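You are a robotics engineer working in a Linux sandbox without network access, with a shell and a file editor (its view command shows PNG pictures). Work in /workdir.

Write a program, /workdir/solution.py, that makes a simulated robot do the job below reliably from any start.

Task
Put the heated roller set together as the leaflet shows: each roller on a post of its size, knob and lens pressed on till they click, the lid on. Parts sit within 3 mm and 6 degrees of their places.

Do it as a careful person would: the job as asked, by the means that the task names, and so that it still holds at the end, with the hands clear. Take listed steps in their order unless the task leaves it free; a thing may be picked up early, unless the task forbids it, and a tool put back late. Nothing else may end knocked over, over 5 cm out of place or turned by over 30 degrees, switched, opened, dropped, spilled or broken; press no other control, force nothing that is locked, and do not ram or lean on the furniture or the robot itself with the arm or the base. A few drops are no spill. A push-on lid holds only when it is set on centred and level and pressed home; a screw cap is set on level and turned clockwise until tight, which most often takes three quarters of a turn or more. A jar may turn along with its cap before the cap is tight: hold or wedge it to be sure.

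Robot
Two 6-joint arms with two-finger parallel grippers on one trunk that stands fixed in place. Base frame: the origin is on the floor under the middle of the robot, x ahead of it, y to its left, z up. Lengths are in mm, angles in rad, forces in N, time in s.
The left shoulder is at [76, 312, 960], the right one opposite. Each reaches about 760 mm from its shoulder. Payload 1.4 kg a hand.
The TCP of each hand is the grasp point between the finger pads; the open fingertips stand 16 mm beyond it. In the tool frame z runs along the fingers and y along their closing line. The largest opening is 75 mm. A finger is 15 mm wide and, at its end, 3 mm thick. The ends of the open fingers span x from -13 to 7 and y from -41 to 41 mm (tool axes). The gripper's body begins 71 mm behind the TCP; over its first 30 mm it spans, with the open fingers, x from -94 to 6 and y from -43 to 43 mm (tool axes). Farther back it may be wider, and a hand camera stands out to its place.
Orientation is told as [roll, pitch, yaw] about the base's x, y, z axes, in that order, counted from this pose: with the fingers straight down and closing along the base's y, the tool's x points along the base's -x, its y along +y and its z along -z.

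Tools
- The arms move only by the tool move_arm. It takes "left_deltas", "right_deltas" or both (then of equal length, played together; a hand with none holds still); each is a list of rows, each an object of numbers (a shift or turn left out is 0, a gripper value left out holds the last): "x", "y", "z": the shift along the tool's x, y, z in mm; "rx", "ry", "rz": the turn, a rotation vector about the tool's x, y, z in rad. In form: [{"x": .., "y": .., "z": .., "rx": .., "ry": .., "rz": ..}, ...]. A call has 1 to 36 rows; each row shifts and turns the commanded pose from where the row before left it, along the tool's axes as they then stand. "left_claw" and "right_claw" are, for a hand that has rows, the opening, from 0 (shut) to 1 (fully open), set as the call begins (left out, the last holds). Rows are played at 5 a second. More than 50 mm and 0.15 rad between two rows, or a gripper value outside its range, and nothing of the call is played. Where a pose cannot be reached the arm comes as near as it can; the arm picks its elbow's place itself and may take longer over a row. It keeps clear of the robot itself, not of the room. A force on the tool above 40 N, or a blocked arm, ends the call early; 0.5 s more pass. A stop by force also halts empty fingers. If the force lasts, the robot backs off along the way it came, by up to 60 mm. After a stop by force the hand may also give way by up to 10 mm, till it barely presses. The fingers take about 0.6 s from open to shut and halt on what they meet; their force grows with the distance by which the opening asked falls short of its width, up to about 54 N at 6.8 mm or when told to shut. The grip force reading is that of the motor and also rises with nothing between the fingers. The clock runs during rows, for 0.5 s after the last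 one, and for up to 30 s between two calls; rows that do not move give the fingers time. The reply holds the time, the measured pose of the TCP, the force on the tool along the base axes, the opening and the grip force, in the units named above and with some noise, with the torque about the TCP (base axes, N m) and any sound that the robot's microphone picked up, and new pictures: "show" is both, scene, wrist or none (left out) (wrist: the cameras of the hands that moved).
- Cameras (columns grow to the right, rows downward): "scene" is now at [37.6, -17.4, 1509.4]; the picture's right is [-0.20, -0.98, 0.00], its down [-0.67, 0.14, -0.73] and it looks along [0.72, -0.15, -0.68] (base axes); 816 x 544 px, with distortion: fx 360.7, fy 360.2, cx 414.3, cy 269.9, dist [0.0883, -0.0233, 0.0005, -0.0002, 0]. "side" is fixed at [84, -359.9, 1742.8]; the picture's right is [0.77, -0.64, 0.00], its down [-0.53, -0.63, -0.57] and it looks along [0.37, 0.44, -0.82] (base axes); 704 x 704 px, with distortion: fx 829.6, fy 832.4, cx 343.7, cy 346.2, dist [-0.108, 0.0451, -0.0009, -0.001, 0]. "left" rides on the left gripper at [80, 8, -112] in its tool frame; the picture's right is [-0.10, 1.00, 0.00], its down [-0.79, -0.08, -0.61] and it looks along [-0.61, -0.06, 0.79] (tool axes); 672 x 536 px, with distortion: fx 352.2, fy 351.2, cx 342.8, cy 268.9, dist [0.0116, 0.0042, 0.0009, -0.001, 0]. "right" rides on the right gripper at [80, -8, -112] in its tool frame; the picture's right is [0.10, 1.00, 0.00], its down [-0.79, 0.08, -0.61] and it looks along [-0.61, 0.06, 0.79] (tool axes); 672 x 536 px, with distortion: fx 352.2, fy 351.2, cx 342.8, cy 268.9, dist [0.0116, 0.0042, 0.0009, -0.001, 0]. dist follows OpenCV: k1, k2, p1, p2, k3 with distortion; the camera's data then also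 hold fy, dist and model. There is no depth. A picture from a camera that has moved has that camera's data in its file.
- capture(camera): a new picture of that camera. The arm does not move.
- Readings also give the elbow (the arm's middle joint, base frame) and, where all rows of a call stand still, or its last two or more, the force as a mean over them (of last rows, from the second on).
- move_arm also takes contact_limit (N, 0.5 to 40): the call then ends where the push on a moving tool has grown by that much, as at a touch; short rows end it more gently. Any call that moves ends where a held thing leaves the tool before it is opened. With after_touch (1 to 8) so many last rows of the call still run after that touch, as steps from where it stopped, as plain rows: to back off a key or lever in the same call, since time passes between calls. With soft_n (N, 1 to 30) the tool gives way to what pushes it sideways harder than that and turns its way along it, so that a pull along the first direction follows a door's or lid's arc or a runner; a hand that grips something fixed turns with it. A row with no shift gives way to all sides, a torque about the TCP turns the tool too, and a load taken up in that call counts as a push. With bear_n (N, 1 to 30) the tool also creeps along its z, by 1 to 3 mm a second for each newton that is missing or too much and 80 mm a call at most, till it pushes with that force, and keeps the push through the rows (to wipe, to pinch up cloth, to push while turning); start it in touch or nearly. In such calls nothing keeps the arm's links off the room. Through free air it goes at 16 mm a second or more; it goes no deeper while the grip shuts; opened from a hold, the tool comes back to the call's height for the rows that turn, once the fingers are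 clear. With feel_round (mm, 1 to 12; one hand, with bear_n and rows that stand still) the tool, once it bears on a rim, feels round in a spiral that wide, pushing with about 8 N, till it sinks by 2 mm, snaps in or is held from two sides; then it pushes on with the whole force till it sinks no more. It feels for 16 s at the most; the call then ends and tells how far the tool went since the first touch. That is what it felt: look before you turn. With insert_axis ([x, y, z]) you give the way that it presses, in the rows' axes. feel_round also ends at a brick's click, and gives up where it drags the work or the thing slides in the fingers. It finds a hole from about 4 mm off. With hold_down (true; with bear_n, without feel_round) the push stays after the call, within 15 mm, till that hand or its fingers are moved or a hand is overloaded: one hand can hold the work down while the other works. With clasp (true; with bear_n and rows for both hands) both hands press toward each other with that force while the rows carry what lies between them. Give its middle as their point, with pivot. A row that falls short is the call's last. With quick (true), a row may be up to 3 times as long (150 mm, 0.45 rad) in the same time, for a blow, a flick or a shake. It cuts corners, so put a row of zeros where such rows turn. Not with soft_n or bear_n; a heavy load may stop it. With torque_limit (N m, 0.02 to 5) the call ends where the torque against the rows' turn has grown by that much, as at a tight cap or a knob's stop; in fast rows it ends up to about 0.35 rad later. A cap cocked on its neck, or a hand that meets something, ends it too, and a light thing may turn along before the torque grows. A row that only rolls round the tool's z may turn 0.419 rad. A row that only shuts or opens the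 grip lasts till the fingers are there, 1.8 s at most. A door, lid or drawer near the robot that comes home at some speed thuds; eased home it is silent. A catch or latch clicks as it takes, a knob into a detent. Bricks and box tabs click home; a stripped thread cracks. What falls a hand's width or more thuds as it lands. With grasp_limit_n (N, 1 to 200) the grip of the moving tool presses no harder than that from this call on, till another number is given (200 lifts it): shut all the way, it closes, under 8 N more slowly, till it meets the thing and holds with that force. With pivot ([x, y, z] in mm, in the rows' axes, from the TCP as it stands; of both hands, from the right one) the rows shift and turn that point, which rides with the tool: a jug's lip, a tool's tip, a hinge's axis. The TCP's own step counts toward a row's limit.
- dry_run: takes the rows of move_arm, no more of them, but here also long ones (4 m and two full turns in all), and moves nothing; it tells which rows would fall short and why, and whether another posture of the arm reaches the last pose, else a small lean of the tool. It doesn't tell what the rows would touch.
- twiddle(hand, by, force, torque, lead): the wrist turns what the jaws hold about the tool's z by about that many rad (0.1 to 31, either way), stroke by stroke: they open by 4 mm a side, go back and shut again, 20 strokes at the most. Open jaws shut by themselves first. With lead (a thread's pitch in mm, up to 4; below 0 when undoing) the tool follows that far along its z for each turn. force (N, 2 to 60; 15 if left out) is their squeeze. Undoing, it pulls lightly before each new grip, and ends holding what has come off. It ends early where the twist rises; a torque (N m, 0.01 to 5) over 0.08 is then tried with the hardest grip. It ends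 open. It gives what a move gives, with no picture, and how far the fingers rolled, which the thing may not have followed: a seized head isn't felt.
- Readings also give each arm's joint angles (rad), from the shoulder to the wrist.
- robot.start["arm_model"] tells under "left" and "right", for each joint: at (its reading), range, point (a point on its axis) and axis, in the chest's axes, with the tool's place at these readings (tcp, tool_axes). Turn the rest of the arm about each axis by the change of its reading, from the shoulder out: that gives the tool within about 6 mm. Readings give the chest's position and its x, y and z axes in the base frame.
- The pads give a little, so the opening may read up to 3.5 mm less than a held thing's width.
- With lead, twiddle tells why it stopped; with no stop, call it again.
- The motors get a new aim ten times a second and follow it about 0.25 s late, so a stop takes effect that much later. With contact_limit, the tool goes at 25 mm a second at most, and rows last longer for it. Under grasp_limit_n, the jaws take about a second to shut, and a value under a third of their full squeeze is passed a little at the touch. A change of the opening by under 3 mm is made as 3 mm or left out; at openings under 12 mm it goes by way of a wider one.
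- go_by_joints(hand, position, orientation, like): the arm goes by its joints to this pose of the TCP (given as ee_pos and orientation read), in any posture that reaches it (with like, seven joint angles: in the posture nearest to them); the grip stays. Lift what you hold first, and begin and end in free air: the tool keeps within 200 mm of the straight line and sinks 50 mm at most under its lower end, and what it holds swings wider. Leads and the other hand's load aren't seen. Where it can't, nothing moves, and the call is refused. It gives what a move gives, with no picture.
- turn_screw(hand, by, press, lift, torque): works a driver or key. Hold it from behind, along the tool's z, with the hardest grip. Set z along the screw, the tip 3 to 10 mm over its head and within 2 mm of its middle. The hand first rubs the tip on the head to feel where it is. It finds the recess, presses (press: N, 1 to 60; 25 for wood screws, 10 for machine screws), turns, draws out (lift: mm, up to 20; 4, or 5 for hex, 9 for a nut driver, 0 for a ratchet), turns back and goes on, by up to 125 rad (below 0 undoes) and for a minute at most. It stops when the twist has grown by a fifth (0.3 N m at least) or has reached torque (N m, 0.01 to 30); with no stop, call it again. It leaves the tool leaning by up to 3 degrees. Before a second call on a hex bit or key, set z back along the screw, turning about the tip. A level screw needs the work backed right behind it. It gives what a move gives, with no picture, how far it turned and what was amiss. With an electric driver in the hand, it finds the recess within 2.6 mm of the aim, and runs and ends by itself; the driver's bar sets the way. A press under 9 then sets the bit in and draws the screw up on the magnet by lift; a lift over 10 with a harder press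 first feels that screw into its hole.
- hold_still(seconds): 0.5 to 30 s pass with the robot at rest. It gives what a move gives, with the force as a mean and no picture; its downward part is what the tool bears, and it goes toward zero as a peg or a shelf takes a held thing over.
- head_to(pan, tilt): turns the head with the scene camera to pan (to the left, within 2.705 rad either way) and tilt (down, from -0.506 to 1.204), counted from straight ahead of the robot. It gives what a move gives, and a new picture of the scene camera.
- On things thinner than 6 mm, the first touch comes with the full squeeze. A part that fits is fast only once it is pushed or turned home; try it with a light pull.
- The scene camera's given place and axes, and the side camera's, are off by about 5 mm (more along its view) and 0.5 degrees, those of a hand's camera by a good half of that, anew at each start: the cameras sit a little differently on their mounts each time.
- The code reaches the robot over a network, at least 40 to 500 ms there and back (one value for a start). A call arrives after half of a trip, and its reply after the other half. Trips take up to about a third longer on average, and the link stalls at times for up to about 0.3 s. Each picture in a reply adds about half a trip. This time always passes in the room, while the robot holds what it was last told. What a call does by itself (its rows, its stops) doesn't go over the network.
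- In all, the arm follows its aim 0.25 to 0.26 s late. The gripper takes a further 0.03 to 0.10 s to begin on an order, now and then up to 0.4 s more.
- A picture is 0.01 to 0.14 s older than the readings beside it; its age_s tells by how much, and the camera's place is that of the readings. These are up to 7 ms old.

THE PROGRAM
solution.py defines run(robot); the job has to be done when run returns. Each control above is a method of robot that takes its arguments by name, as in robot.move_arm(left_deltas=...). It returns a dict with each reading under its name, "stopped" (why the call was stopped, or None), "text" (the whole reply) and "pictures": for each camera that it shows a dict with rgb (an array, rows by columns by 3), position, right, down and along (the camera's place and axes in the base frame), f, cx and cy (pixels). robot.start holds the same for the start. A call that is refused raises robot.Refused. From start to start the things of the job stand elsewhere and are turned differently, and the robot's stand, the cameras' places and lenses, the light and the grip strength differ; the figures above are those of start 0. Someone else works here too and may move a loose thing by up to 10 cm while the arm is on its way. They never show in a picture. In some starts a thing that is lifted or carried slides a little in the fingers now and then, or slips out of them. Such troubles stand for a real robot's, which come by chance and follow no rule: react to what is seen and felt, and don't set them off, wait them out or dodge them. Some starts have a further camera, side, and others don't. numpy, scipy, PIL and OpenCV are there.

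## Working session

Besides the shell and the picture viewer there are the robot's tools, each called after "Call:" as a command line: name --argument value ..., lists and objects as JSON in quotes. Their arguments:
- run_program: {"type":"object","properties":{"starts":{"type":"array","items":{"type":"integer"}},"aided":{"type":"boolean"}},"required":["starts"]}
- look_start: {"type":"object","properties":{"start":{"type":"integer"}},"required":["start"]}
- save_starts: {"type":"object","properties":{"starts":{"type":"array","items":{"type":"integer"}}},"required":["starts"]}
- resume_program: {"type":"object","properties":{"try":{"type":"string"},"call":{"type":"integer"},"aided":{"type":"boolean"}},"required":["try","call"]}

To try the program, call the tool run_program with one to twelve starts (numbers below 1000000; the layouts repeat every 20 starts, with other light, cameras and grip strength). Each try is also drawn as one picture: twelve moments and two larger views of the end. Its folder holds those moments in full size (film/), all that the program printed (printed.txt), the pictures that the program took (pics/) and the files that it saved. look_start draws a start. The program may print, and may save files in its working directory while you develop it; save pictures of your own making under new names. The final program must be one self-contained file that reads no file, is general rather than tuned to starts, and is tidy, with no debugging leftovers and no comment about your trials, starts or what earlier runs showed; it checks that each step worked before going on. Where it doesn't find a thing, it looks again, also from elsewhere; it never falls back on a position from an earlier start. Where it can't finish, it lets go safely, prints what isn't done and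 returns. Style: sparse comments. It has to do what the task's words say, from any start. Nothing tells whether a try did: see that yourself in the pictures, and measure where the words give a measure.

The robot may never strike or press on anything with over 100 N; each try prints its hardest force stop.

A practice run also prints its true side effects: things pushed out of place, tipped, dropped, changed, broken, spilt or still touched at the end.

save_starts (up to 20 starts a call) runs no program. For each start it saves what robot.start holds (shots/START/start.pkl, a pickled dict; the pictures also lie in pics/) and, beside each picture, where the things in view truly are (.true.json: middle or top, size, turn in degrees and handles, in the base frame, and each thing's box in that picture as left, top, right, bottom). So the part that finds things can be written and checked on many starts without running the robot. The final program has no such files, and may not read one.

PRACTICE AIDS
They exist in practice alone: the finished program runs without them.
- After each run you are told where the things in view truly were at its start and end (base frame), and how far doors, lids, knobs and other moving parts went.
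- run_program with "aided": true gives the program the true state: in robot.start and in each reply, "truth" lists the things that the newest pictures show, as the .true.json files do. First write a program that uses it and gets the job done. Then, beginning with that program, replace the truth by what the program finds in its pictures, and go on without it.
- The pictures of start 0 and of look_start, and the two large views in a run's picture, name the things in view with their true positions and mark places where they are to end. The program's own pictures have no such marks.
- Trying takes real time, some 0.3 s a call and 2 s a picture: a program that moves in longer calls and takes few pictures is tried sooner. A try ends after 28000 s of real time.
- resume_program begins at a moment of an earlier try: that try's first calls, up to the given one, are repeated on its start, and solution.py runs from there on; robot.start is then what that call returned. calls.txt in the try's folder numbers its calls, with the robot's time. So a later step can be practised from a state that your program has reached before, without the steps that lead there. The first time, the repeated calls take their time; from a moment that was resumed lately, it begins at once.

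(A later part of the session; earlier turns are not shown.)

```bash
cd /workdir; wc -l src/*.py; cat src/a_base.py src/b_arm.py
```

```text
  104 src/a_base.py
  148 src/b_arm.py
  133 src/c_shapes.py
  168 src/d_view.py
  156 src/e_world.py
  254 src/f_bench.py
  195 src/g_moves.py
  304 src/h_job.py
   54 src/z_dev.py
 1516 total
"""Puts the heated roller set together in the leaflet's order. Lengths in mm, angles in rad."""
import itertools
import re

import cv2
import numpy as np
from scipy.spatial import ConvexHull
from scipy.spatial.transform import Rotation

DEG = np.pi / 180
UP = np.array([0., 0., 1.])


class Trouble(Exception):
    """A step didn't work."""


def vec(*values):
    return np.array(values, float)


def norm(v):
    return float(np.linalg.norm(v))


def unit(v):
    return v / (np.linalg.norm(v, axis=-1, keepdims=True) + 1e-12)


def ramp(x, zero, one):
    return np.clip((x - zero) / (one - zero), 0, 1)


def turn(rotvec):
    return cv2.Rodrigues(np.asarray(rotvec, float))[0]


def rotvec(R):
    return Rotation.from_matrix(R).as_rotvec()


def swing(a, b):
    """The least rotation that takes direction a to b."""
    axis = np.cross(a, b)
    return turn(unit(axis) * np.arctan2(norm(axis), a @ b))


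def pose(t=(0, 0, 0), R=np.eye(3)):
    T = np.eye(4)
    T[:3, :3], T[:3, 3] = R, t
    return T


def numbers(T):
    return np.r_[T[:3, 3], rotvec(T[:3, :3])]


def upright(t, yaw=0.):
    return pose(t, turn(UP * yaw))


def inv(T):
    return pose(-T[:3, :3].T @ T[:3, 3], T[:3, :3].T)


def place(T, points):
    return points @ T[:3, :3].T + T[:3, 3]


def shifted(T, d):
    return pose(T[:3, 3] + d, T[:3, :3])


def between(A, B, s):
    w = rotvec(A[:3, :3].T @ B[:3, :3])
    return pose(A[:3, 3] + s * (B[:3, 3] - A[:3, 3]), A[:3, :3] @ turn(s * w))


def apart(A, B):
    return norm(A[:3, 3] - B[:3, 3]), norm(rotvec(A[:3, :3].T @ B[:3, :3]))


def adjoint(T):
    """Carries a small shift and turn from the frame T into the frame that T is given in."""
    A = np.zeros((6, 6))
    A[:3, :3] = A[3:, 3:] = T[:3, :3]
    A[:3, 3:] = np.cross(T[:3, 3], T[:3, :3].T).T
    return A


def heading(T):
    return np.arctan2(T[1, 0], T[0, 0])


def half_turn(angle):
    """The angle, brought within a quarter turn of zero by half turns."""
    return (angle + np.pi / 2) % np.pi - np.pi / 2


def tool_axes(lean, azimuth, roll=0.):
    """Fingers down, then leaning away from the robot towards the azimuth."""
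    return Rotation.from_euler('xyz', [roll, -lean, azimuth]).as_matrix() @ np.diag([-1., 1, -1])


class Arm:
    """Moves one arm in terms of its readings, and makes up for the friction in its joints."""
    JOINTS = [0, 1, 3, 4, 5, 6]
    STIFFNESS = vec(80, 80, 80, 15, 10, 10)
    GRAIN = vec(1, 1, 1.5, 2, 2, 3) * 1e-3
    # How far each joint trails its command while it runs down and up.
    TRAIL = np.array([[-4, -26, -18, -12, -10, -8], [4, 27, 4, 14, 11, 8]]) * 1e-3

    def __init__(self, robot, side):
        self.robot, self.side = robot, side
        start = robot.start
        model = start['arm_model'][side]
        chest = pose(start['chest position'], np.array(start['chest axes']).T)
        self.zero = np.array(model['at'])[self.JOINTS]
        self.range = np.array(model['range'])[self.JOINTS]
        self.pivots = place(chest, np.array(model['point'])[self.JOINTS])
        self.axes = unit(np.array(model['axis'])[self.JOINTS] @ chest[:3, :3].T)
        self.rest = chest @ pose(model['tcp'], Rotation.from_matrix(np.array(model['tool_axes']).T).as_matrix())
        self.trail = self.TRAIL.copy()
        self.snapped = False
        self.read(start)
        self.command = self.reading

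    def forward(self, q):
        T, points, axes = np.eye(4), [], []
        for point, axis, angle in zip(self.pivots, self.axes, q - self.zero):
            points.append(place(T, point))
            axes.append(T[:3, :3] @ axis)
            R = turn(axis * angle)
            T = T @ pose(point - R @ point, R)
        T = T @ self.rest
        return T, np.vstack([np.cross(axes, T[:3, 3] - points).T, np.transpose(axes)])

    def inverse(self, goal, q):
        """Joint angles for a pose, and by how much they miss it."""
        scale = vec(1, 1, 1, 200, 200, 200)
        for _ in range(25):
            T, J = self.forward(q)
            miss = scale * np.r_[goal[:3, 3] - T[:3, 3], rotvec(goal[:3, :3] @ T[:3, :3].T)]
            if norm(miss) < .02:
                break
            J = J * scale[:, None]
            step = np.linalg.solve(J.T @ J + 30 * np.eye(6), J.T @ miss)
            q = np.clip(q + step * min(1, .4 / abs(step).max()), *self.range.T)
        return q, norm(miss)

    def bend(self, goal):
        """How far the elbow is bent at a pose; zero if that is out of reach or a joint is near its end."""
        q, miss = self.inverse(goal, vec(0, .7, 1.2, .5, 1.57, 0))
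        room = np.minimum(q - self.range[:, 0], self.range[:, 1] - q)
        return q[2] * (miss < .5 and q[2] > .6 and room.min() > .1)

    def bearing(self, point):
        return np.arctan2(*(point - self.pivots[1])[1::-1])

    def read(self, reply):
        get = lambda name: np.array(reply[f'{self.side}_{name}'], float)
        roll, pitch, yaw = get('orientation')
        self.reading = pose(get('ee_pos'), tool_axes(-pitch, yaw, roll))
        self.q = self.inverse(self.reading, get('joint angles')[self.JOINTS])[0]
        self.force = get('mean force' if f'{self.side}_mean force' in reply else 'force')
        self.opening = float(get('opening'))

    def play(self, commands, rest=0, **options):
        rows = []
        for goal in commands:
            first = self.command
            far, angle = apart(first, goal)
            count = int(max(far / 45, angle / .14)) + 1
            for k in range(count):
                T = between(first, goal, (k + 1) / count)
                step = inv(self.command) @ T
                rows.append(dict(zip(('x', 'y', 'z', 'rx', 'ry', 'rz'), [*step[:3, 3], *rotvec(step[:3, :3])])))
                self.command = T
        rows += [{'x': 0.}] * rest
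        while True:
            reply = self.robot.move_arm(**{self.side + '_deltas': rows[:36]}, **options)
            rows = rows[36:]
            self.read(reply)
            for sound in re.findall('snap|click|pop', str(reply.get('heard'))):
                self.snapped = sound != 'pop'
            if reply['stopped']:
                self.command = self.reading
            if reply['stopped'] or not rows:
                return reply

    def lead(self):
        return self.inverse(self.command, self.q)[0] - self.q

    def move(self, *goals, step=22., learn=True, **options):
        """Straight from goal to goal. Each joint's command leads it by its trail."""
        first, path = self.reading, []
        for goal in goals:
            far, angle = apart(first, goal)
            count = int(max(far / step, angle * 300 / step)) + 1
            path += [between(first, goal, (k + 1) / count) for k in range(count)]
            first = goal
        q = turning = self.q
        lead, way, commands = self.lead(), np.zeros(6), []
        for T in path:
            q = self.inverse(T, q)[0]
            going = abs(q - turning) > self.GRAIN
            way = np.where(going, np.sign(q - turning), way)
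            turning = np.where(going, q, turning)
            lead = np.where(way > 0, self.trail[1], np.where(way < 0, self.trail[0], lead))
            commands.append(self.forward(q + lead)[0])
        if self.play(commands, 2, **options)['stopped'] or learn and apart(self.reading, goal)[0] > 45:
            raise Trouble(f'the {self.side} arm was held up')
        if learn:
            self.learn(way, q)

    def learn(self, way, wanted):
        """What a joint fell short by adds to its trail, and partly to the opposite one, as a load would."""
        self.trail += (wanted - self.q) * abs(way) * (.5 + .2 * np.outer((-1, 1), way))
        usual = self.TRAIL[1] - self.TRAIL[0]
        width = np.clip(self.trail[1] - self.trail[0], .6 * usual, 1.5 * usual)
        self.trail = np.clip(self.trail.mean(0), -.06, .06) + np.outer((-.5, .5), width)

    def nudge(self, point, shift, twist=None):
        """Shifts a point that rides with the tool by a little: up or down with the shoulder, sideways with
        the wrist, whose short levers make the finest steps. A twist is about the vertical."""
        before, J = self.q, self.forward(self.q)[1]
        J = np.vstack([J[:3] + np.cross(J[3:].T, point - self.reading[:3, 3]).T, 100 * J[5]])
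        rows, joints = [0, 1], [3, 4]
        for row, joint, wanted in ((2, 1, shift[2]), (3, 5, twist is not None)):
            if wanted:
                rows, joints = rows + [row], joints + [joint]
        J, change = J[np.ix_(rows, joints)], np.zeros(6)
        change[joints] = np.linalg.solve(J.T @ J + 300 * np.eye(len(rows)), J.T @ np.r_[shift, 100 * (twist or 0)][rows])
        way = np.sign(change) * (abs(change) > .0015)
        lead = np.where(way > 0, self.trail[1], np.where(way < 0, self.trail[0], self.lead()))
        self.play([self.forward(before + change * abs(way) + lead)[0]], 2)
        self.learn(way, before + change)

    def bear(self, force):
        """Sets the commands so far below where the arm stands that it pushes down with this force."""
        lead = -self.forward(self.q)[1][2] * force / 1000 / self.STIFFNESS
        goal = self.forward(self.q + lead + self.trail.mean(0))[0]
        count = int(apart(self.command, goal)[0] / 8) + 1
        self.play([between(self.command, goal, (k + 1) / count) for k in range(count)], 2)

    def claw(self, opening):
        return {self.side + '_claw': float(np.clip(opening / 75, 0, 1))}

    def grip(self, opening):
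        self.play([], 6, **self.claw(opening))
```

```bash
cd /workdir; cat src/c_shapes.py src/d_view.py
```

```text
class Solid:
    """A convex piece of a thing. Its colour tells how its outline shows in a picture."""

    def __init__(self, corners, colour=None):
        self.corners, self.colour = np.array(corners, float), colour
        hull = ConvexHull(self.corners)
        self.planes = np.unique(hull.equations.round(4), axis=0)
        face, corner = np.nonzero(hull.neighbors > np.arange(len(hull.neighbors))[:, None])
        sides = hull.equations[np.c_[face, hull.neighbors[face, corner]]]
        ends = hull.simplices[face[:, None], (corner[:, None] + [1, 2]) % 3]
        sharp = (sides[:, 0, :3] * sides[:, 1, :3]).sum(1) < .9999
        self.sides, self.edges = sides[sharp], self.corners[ends[sharp]]
        self.middle = (self.corners.min(0) + self.corners.max(0)) / 2
        self.radius = np.linalg.norm(self.corners - self.middle, axis=1).max()

    def outline(self, eye, step):
        """Points on the outline as seen from the eye, their tangents and their ways out."""
        facing = self.sides[..., :3] @ eye + self.sides[..., 3] > 0
        rim = facing[:, 0] != facing[:, 1]
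        first, along = self.edges[rim, 0], self.edges[rim, 1] - self.edges[rim, 0]
        length = np.linalg.norm(along, axis=1)
        run = np.cumsum(length)
        marks = np.arange(step / 2, length.sum(), step)
        k = np.searchsorted(run, marks)
        points = first[k] + along[k] * (1 - (run[k] - marks) / length[k])[:, None]
        return points, unit(along[k]), unit(points - self.middle)

    def hides(self, points, eye, margin):
        ray = points - eye
        share = np.clip(ray @ (self.middle - eye) / (ray * ray).sum(1), 0, 1)
        near = np.linalg.norm(eye + share[:, None] * ray - self.middle, axis=1) < self.radius + 2
        start = self.planes[:, :3] @ eye + self.planes[:, 3] - margin[near, None]
        slope = ray[near] @ self.planes[:, :3].T + 1e-12
        meet = -start / slope
        enter = np.where(slope < 0, meet, 0).max(1, initial=0)
        leave = np.where(slope > 0, meet, 1).min(1, initial=1)
        near[near] = (leave > enter) & (enter > 0)
        return near

    def gap(self, points):
        return (points @ self.planes[:, :3].T + self.planes[:, 3]).max(1)

    def skin(self, step):
        """Points all over the surface."""
        axes = [np.linspace(a, b, int((b - a) / step) + 2) for a, b in zip(self.corners.min(0), self.corners.max(0))]
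        grid = np.stack(np.meshgrid(*axes), -1).reshape(-1, 3)
        gap = self.gap(grid)
        ridges = [np.linspace(a, b, int(norm(b - a) / step) + 2) for a, b in self.edges]
        return np.unique(np.vstack([grid[(gap < .1) & (gap > -step / 2)], *ridges]).round(1), axis=0)


def lathe(profile, colour=None, at=(0, 0, 0), sides=32):
    angles = np.arange(sides) * 2 * np.pi / sides
    return Solid([vec(r * np.cos(a), r * np.sin(a), z) + at for r, z in profile for a in angles], colour)


def drum(radius, low, high, colour=None, at=(0, 0, 0)):
    return lathe([(radius, low), (radius, high)], colour, at)


def block(xs, ys, zs, colour=None, bevel=0., sunk=False):
    """A box with rounded edges; if sunk, those of its foot are sharp."""
    inner = [(a + bevel, b - bevel) for a, b in (sorted(xs), sorted(ys), (zs[0] - sunk * bevel, zs[1]))]
    ways = unit(vec(*itertools.product((0, 1), repeat=3))[1:]) * bevel
    corners = [vec(inner[0][i], inner[1][j], inner[2][k]) + way * (2 * vec(i, j, k) - 1)
               for i, j, k in itertools.product((0, 1), repeat=3) for way in ways]
    return Solid(np.maximum(corners, (-np.inf, -np.inf, zs[0])), colour)


# The set's measures. A thing's origin is the middle of its foot; the heater's x points away from its panel.
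DECK, POST, RIM = 35.7, 49.8, 7.
SIZES = {  # colour; radius of flange, body, cap mark, post and ring mark; the posts' y
    'large': ('purple', 19.05, 18.15, 11.3, 11., 16.9, 68.),
    'medium': ('pink', 15.55, 14.7, 9.2, 8., 13.4, 18.),
    'small': ('teal', 12.5, 11.65, 7.3, 5.1, 10.3, -26.)}
POST_ROWS = (46., -14.)
SOCKET, SHAFT, CUP_RING, LID_SEAT = vec(-65, 75, DECK), vec(-65, -60, DECK), vec(16, -70, DECK), vec(16, 0, DECK)


def heater_shape():
    solids = [block((-84, 84), (-110, 110), (0, DECK), None, 5), drum(10.4, 0, 5.8, 'black', SOCKET),
              lathe([(2.9, 0), (2.9, 7.3), (1.9, 9.8)], 'any', SHAFT), drum(22.9, 0, 8.7, None, CUP_RING),
              drum(23.2, 8.9, 9, 'bright', CUP_RING), drum(20.7, 8.9, 9, 'hollow', CUP_RING)]
    for colour, _, _, _, post, mark, y in SIZES.values():
        for x in POST_ROWS:
            solids += [drum(mark, 0, .1, colour, (x, y, DECK)),
                       lathe([(post, 0), (post, POST - 4.1), (post - 3, POST)], 'any', (x, y, DECK))]
    for way in (-1, 1):
        for xs, ys in ((way * vec(59.9, 62.2), (-105.2, 105.2)), (vec(-62.2, 62.2), way * vec(102.9, 105.2))):
            solids += [block(LID_SEAT[0] + xs, ys, DECK + vec(0, RIM - .1)),
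                       block(LID_SEAT[0] + xs, ys, DECK + vec(RIM - .1, RIM), 'bright')]
    return solids


def roller_shape(size):
    colour, flange, body, mark = SIZES[size][:4]
    return [drum(body, 4.2, 57.6, colour), drum(mark, 62.7, 62.8, colour), drum(flange, 0, 4.2, 'white'),
            lathe([(flange, 57.6), (flange, 61), (flange - 1.7, 62.7)], 'white')]


def cup_shape():
    return [lathe([(17.2, 0), (19, 2.6), (19, 45)], 'yellow'), drum(12, 45, 53)]


def knob_shape():
    return [lathe([(12.7, 0), (12.7, 16.1), (10.9, 17.9)], 'violet')]


def lens_shape():
    return [lathe([(6.8, 0), (6.8, 13.4), (6, 16.2), (4.1, 18.3), (1.5, 19.4)], 'red')]


def lid_shape():
    return [block((-56.6, 56.6), (-99.7, 99.7), (0, 71.8), 'tint', 3.5, True),
            block((-7.9, 7.9), (-34.6, 34.6), (71.8, 89.5), 'dark', 2.5)]


def finger_shape(side):
    """In tool axes, from the inner face."""
    cuts = [[(x, side * y, z) for x in (7, far) for y in (0, thick)]
            for z, far, thick in ((16, -4, 2.8), (-15.5, -32, 8.2), (-53, -62, 24.5))]
    return [Solid(cuts[0] + cuts[1], 'dark'), Solid(cuts[1] + cuts[2]), block((-70, 8), (0, side * 32), (-80, -53))]


def palm_shape():
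    return [block((-94, 8), (-45, 45), (-101, -56)), block((-94, 15), (-45, 45), (-200, -101))]


def camera_shape(x, y, z):
    return [block((x - 12, x + 24), (y - 15, y + 15), (z - 26, z + 10), None, 12),
            block((15, x), (y - 7, y + 7), (z - 18, z))]


HUES = {  # hue, half its width, and the saturations between which it comes to count
    'purple': (260, 28, .2, .3), 'pink': (338, 17, .2, .3), 'teal': (177, 16, .3, .42), 'yellow': (43, 9, .52, .64),
    'red': (2, 16, .55, .7), 'violet': (262, 55, .07, .13)}
LIGHTER = {'dark': -1, 'hollow': -1, 'bright': 1}
TELLING, FAINT = [*HUES, 'tint', 'dark', 'black'], ['any', 'bright', 'hollow']


def member(rgb, colour):
    """How much each white-balanced pixel is of this colour, from 0 to 1."""
    hsv = cv2.cvtColor(np.ascontiguousarray(rgb, np.float32).reshape(1, -1, 3), cv2.COLOR_RGB2HSV)
    hue, sat, value = hsv[0].T.reshape(3, *rgb.shape[:-1])
    if colour == 'tint':
        return ramp(rgb @ np.float32([.35, -1, .65]) / (rgb.mean(-1) + .03), -.2, .2)
    if colour == 'dark':
        return ramp(np.log(value + .02), -.4, -1.5)
    if colour == 'white':
        return ramp(sat, .27, .15) * ramp(value, .3, .45)
    if colour == 'black':
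        return ramp(value, .42, .3) * ramp(sat, .3, .2)
    middle, width, pale, full = HUES[colour]
    off = abs((hue - middle + 180) % 360 - 180)
    return ramp(off, width * 1.25, width * .75) * ramp(sat, pale, full) * ramp(value, .06, .12)


def camera_pose(picture):
    U, _, V = np.linalg.svd(np.array([picture['right'], picture['down'], picture['along']], float).T)
    return pose(picture['position'], U @ V)


class View:
    """A picture, with the frame of the camera that took it."""

    def __init__(self, picture, camera):
        self.camera = camera
        self.focal = vec(picture['f'], picture.get('fy', picture['f']))
        self.centre = vec(picture['cx'], picture['cy'])
        self.dist = vec(*picture.get('dist', [0] * 5))
        rgb = picture['rgb']
        self.size = vec(*rgb.shape[1::-1])
        small = cv2.resize(rgb, None, fx=.25, fy=.25, interpolation=cv2.INTER_AREA).reshape(-1, 3) + np.float32(1)
        low, high = small.min(1), small.max(1)
        grey = (low > .62 * high) & (high < 250)
        white = np.median(small[grey & (low >= np.percentile(low[grey], 88))], 0)
        camera.casts.append(white / white[1])
        white = np.median(camera.casts, 0) * max(white[1], 150)
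        self.image = cv2.GaussianBlur((rgb / white).astype(np.float32), (0, 0), .7)
        self.maps = {}

    def project(self, points):
        local = place(inv(self.camera.pose), points)
        x, y = np.moveaxis(local[..., :2] / np.maximum(local[..., 2:], 1), -1, 0)
        r = np.minimum(x * x + y * y, 2)
        k1, k2, p1, p2, k3 = self.dist
        gain = 1 + r * (k1 + r * (k2 + r * k3))
        bent = [x * gain + 2 * p1 * x * y + p2 * (r + 2 * x * x), y * gain + 2 * p2 * x * y + p1 * (r + 2 * y * y)]
        return np.stack(bent, -1) * self.focal + self.centre

    def rays(self, pixels):
        flat = ((pixels - self.centre) / self.focal).reshape(-1, 1, 2)
        flat = cv2.undistortPoints(flat, np.eye(3), self.dist)[:, 0]
        return np.c_[flat, np.ones(len(flat))] @ self.camera.pose[:3, :3].T

    def shows(self, pixels, border=5):
        return ((pixels > border) & (pixels < self.size - border - 1)).all(-1)

    def share(self, colour):
        if colour not in self.maps:
            self.maps[colour] = member(self.image, colour).astype(np.float32)
        return self.maps[colour]

    def blobs(self, colour, least=6):
        """The rays to the patches of a colour, the largest first."""
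        mask = cv2.morphologyEx(np.uint8(self.share(colour) > .5), cv2.MORPH_OPEN, np.ones((2, 2)))
        _, _, stats, middles = cv2.connectedComponentsWithStats(mask)
        order = [k for k in 1 + np.argsort(-stats[1:, 4]) if stats[k, 4] >= least][:12]
        return self.rays(middles[order] - .5) if order else np.zeros((0, 3))

    def sample(self, image, pixels):
        return cv2.remap(image, pixels.astype(np.float32), None, cv2.INTER_LINEAR)

    def likeness(self, edges, moves, depth):
        """For each move of the edges: how far their colours then lie inside them and not outside."""
        points = np.einsum('mij,nj->mni', moves[:, :3, :3], edges.points) + moves[:, None, :3, 3]
        pixels = self.project(points)
        across = edges.normals * np.maximum(depth * edges.scale, 1.3)[:, None]
        total = np.zeros(len(moves))
        for colour in set(edges.colours):
            these, share = edges.colours == colour, self.share(colour)
            inside = self.sample(share, pixels[:, these] - across[these])
            outside = self.sample(share, pixels[:, these] + across[these])
            total += np.maximum(inside - outside, 0).sum(1)
        return total

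    def seek(self, edges, reach):
        """Searches across each edge for the step that its colour makes; gives its offset and its weight."""
        steps = np.arange(-np.ceil(reach.max()) - 3, np.ceil(reach.max()) + 3.1, .5)
        pixels = edges.pixels[:, None] + steps[:, None] * edges.normals[:, None]
        aside = 1.2 * edges.normals[:, None, ::-1] * [1, -1]
        line = sum(self.sample(self.image, pixels + k * aside) for k in (-1, 0, 1)) / 3
        slope = np.linalg.norm(line[:, 2:] - line[:, :-2], axis=2)
        inside, outside, steps = line[:, 1:-9], line[:, 9:-1], steps[5:-5]
        deeper = self.sample(self.image, pixels[:, 5:-5] - (np.maximum(1.3 * edges.scale, 2)[:, None] * edges.normals)[:, None])
        before, here, after = slope[:, 3:-5], slope[:, 4:-4], slope[:, 5:-3]
        light_in, light_out = inside.mean(2), outside.mean(2)
        contrast = here / (light_in + light_out + .15)
        score = (here >= before) * (here > after) * (contrast > .015) * contrast / (contrast + .05)
        score *= self.shows(pixels[:, 5:-5], 3) * (abs(steps) <= reach[:, None])
        lighter = (light_in - light_out) / (light_in + light_out + .01)
        for colour in set(edges.colours) - {'any'}:
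            these = edges.colours == colour
            if colour in LIGHTER:
                fits = ramp(LIGHTER[colour] * lighter[these], .01, .08)
            else:
                own = np.maximum(member(inside[these], colour), .7 * member(deeper[these], colour))
                fits = ramp(own - member(outside[these], colour), .05, .5)
            if colour == 'violet':  # in shade it is all but black
                fits = np.maximum(fits, ramp(-lighter[these], .05, .2) * ramp(light_in[these], .35, .25))
            score[these] *= fits
        best = (score * np.exp(-1.4 * (steps / reach[:, None]) ** 2)).argmax(1)
        at = np.arange(len(best)), best
        bend = np.minimum(before[at] - 2 * here[at] + after[at], -1e-6)
        return steps[best] + np.clip(.25 * (before[at] - after[at]) / bend, -.5, .5), score[at]


class Edges:
    """The points of some things' outlines that a view should show."""

    def __init__(self, view, things, others=(), spacing=4.):
        eye = view.camera.pose[:3, 3]
        poses = {thing: thing.pose for thing in (*things, *others)}
        rows, solids = [np.zeros((0, 11))], []
        for k, thing in enumerate(things):
            T = poses[thing]
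            local = place(inv(T), eye)
            for solid in thing.solids:
                if solid.colour:
                    step = spacing * norm(solid.middle - local) / view.focal[0]
                    points, along, out = solid.outline(local, min(step, solid.radius / 3))
                    rows.append(np.c_[place(T, points), along @ T[:3, :3].T, out @ T[:3, :3].T,
                                      np.tile([k, len(solids)], (len(points), 1))])
                    solids.append(solid)
        rows = np.vstack(rows)
        colours = np.array([solid.colour for solid in solids], 'U6')
        self.whole = np.isin(colours[rows[:, 10].astype(int)], TELLING).sum()
        depth = place(inv(view.camera.pose), rows[:, :3])[:, 2]
        rows = rows[(depth > 25) & view.shows(view.project(rows[:, :3]))]
        for thing, T in poses.items():
            local, points = place(inv(T), eye), place(inv(T), rows[:, :3])
            own = rows[:, 9] == (things.index(thing) if thing in things else -1)
            margin, hidden = np.where(own, -.3, 1.), np.zeros(len(rows), bool)
            for solid in thing.solids:
                hidden |= solid.hides(points, local, margin)
            rows = rows[~hidden]
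        self.points, self.owner = rows[:, :3], rows[:, 9].astype(int)
        self.colours = colours[rows[:, 10].astype(int)]
        self.pixels = view.project(self.points)
        self.scale = view.focal[0] / np.linalg.norm(self.points - eye, axis=1)
        normals = unit(view.project(self.points + .1 * rows[:, 3:6]) - self.pixels)[:, ::-1] * [1, -1]
        out = view.project(self.points + .1 * rows[:, 6:9]) - self.pixels
        self.normals = normals * np.sign((out * normals).sum(1))[:, None]

    def telling(self):
        these = np.isin(self.colours, TELLING)
        for name in ('points', 'owner', 'colours', 'pixels', 'scale', 'normals'):
            setattr(self, name, getattr(self, name)[these])
        return self
```

```bash
cd /workdir; cat src/e_world.py
```

```text
class Frame:
    """A pose T on a parent frame, or on a base that the robot reports; with solids it is a thing."""

    def __init__(self, world, parent=None, T=np.eye(4), doubt=0., solids=(), name=''):
        self.parent, self.T, self.solids, self.name = parent, T, solids, name
        self.base = np.eye(4)
        self.known = True
        self.casts = []
        self.slot = slice(len(world.cov), len(world.cov) + 6)
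        world.frames.append(self)
        world.cov = np.pad(world.cov, (0, 6))
        world.loosen(self, doubt)

    @property
    def pose(self):
        return (self.parent.pose if self.parent else self.base) @ self.T

    @property
    def at(self):
        return self.pose[:3, 3]


def spread(shift, angle):
    """Standard deviations for a frame; each may be one number or three, and angles are in degrees."""
    return np.r_[np.ones(3) * shift, np.ones(3) * angle * DEG]


class World:
    """Keeps all frames in one Kalman filter and fits them to the outlines in pictures."""

    def __init__(self):
        self.frames, self.cov = [], np.zeros((0, 0))
        self.seen = {}

    def things(self):
        return [frame for frame in self.frames if frame.solids and frame.known]

    def loosen(self, frame, doubt):
        self.cov[frame.slot, frame.slot] += np.eye(6) * np.square(doubt)

    def put(self, frame, parent, T, doubt):
        frame.parent, frame.T, frame.known = parent, T, True
        self.cov[frame.slot] = self.cov[:, frame.slot] = 0
        self.loosen(frame, doubt)

    def relative(self, frame, other):
        """How the filter's state moves a frame against another, in the first one's axes."""
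        A = np.zeros((6, len(self.cov)))
        back = inv(frame.pose)
        for link, sign in ((frame, 1), (other, -1)):
            while link:
                A[:, link.slot] += sign * adjoint(back @ link.pose)
                link = link.parent
        return A

    def doubt(self, frame, other):
        A = self.relative(frame, other)
        return np.sqrt(np.maximum(np.diag(A @ self.cov @ A.T), 0))

    def attach(self, frame, parent):
        F = np.eye(len(self.cov))
        F[frame.slot] = self.relative(frame, parent)
        self.cov = F @ self.cov @ F.T
        frame.parent, frame.T = parent, inv(parent.pose if parent else np.eye(4)) @ frame.pose

    def tell(self, frame, parent, T, doubt):
        """Takes in that a frame lies about at T on another."""
        error = inv(parent.pose @ T) @ frame.pose
        A = self.relative(frame, parent)
        gain = self.cov @ A.T @ np.linalg.inv(A @ self.cov @ A.T + np.diag(np.square(doubt)))
        self.step([each.T for each in self.frames], -gain @ numbers(error))
        self.cov = self.cov - gain @ A @ self.cov

    def follow(self, frame, source, A):
        """Moves a frame by A times the six numbers of another."""
        change = A @ numbers(source.T)
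        frame.T = frame.T @ pose(change[:3], turn(change[3:]))
        self.cov[frame.slot] += A @ self.cov[source.slot]
        self.cov[:, frame.slot] += self.cov[:, source.slot] @ A.T

    def step(self, poses, change):
        for frame, T in zip(self.frames, poses):
            frame.T = T @ pose(change[frame.slot][:3], turn(change[frame.slot][3:]))

    def save(self):
        return [(frame.parent, frame.T, frame.known) for frame in self.frames], self.cov.copy()

    def restore(self, saved):
        for frame, state in zip(self.frames, saved[0]):
            frame.parent, frame.T, frame.known = state
        self.cov = saved[1].copy()

    def gradients(self, view, edges, things):
        """How far each edge moves across itself, in pixels, when its thing moves in its own axes."""
        camera = view.camera.pose
        local = place(inv(camera), edges.points)
        across = edges.normals * view.focal / local[:, 2:]
        pull = np.c_[across, -(across * local[:, :2]).sum(1) / local[:, 2]] @ camera[:3, :3].T
        T = np.array([thing.pose for thing in things])[edges.owner]
        return np.hstack([np.einsum('ni,nij->nj', v, T[:, :3, :3])
                          for v in (pull, np.cross(edges.points - T[:, :3, 3], pull))])

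    def fit(self, view, skip=()):
        """Draws the frames towards the picture, first by colour from afar and then by all edges."""
        things = [thing for thing in self.things() if thing not in skip]
        poses, change = [frame.T for frame in self.frames], np.zeros(len(self.cov))
        floor = np.diag(spread(.25, .2) ** 2)
        cov = self.cov
        for limit in (22, 13, 8, 5, 3, 2):
            edges = Edges(view, things, skip, 7 if limit > 3 else 4)
            if not len(edges.points):
                break
            links = [self.relative(thing, view.camera) for thing in things]
            J = self.gradients(view, edges, things)
            prior = np.array([A @ self.cov @ A.T for A in links])[edges.owner]
            reach = np.minimum(2 + 3.5 * np.sqrt(np.einsum('ni,nij,nj->n', J, prior, J)), limit)
            if limit > 5 and reach.max() < limit * .7:
                continue
            offset, score = view.seek(edges, reach)
            score *= (score > .1) * (~np.isin(edges.colours, FAINT) | (reach < 5.5))
            A = np.vstack([links[k] for k in np.unique(edges.owner)])
            first = change
            for _ in range(4):
                H, pull = np.zeros((len(A), len(A))), np.zeros(len(A))
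                for n, k in enumerate(np.unique(edges.owner)):
                    these, rows = edges.owner == k, slice(6 * n, 6 * n + 6)
                    miss = offset[these] - J[these] @ (links[k] @ (change - first))
                    weight = score[these] / (1 + (4 * miss / reach[these]) ** 2) / (reach[these] / 3) ** 2
                    own = J[these].T @ (J[these] * weight[:, None])
                    cap = np.linalg.inv(np.eye(6) + own @ floor)
                    H[rows, rows], pull[rows] = cap @ own, cap @ (J[these].T @ (weight * miss))
                gain = self.cov @ A.T @ np.linalg.inv(np.eye(len(A)) + H @ A @ self.cov @ A.T)
                change = gain @ (pull + H @ A @ change)
            self.step(poses, change)
            cov = self.cov - gain @ H @ A @ self.cov
        self.cov = (cov + cov.T) / 2
        self.seen = self.match(view, things, skip)

    def match(self, view, things, others):
        """For each thing: how many of its telling edges are in view, and the share that is found in place."""
        edges = Edges(view, things, others).telling()
        if not len(edges.points):
            return {}
        offset, score = view.seek(edges, np.full(len(edges.points), 2.5))
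        found = (score > .1) & (abs(offset) < np.maximum(1.2, .5 * edges.scale))
        return {things[k]: ((edges.owner == k).sum(), found[edges.owner == k].mean()) for k in np.unique(edges.owner)}

    def tally(self, things):
        """How many edges of these things the last picture should show, and the share of them that it did."""
        count, share = np.reshape([self.seen.get(thing, (0, 0)) for thing in things], (-1, 2)).T
        return count.sum(), count @ share / max(count.sum(), 1)

    def missing(self):
        return [thing for thing, (count, share) in self.seen.items() if count >= 14 and share < .3]
```

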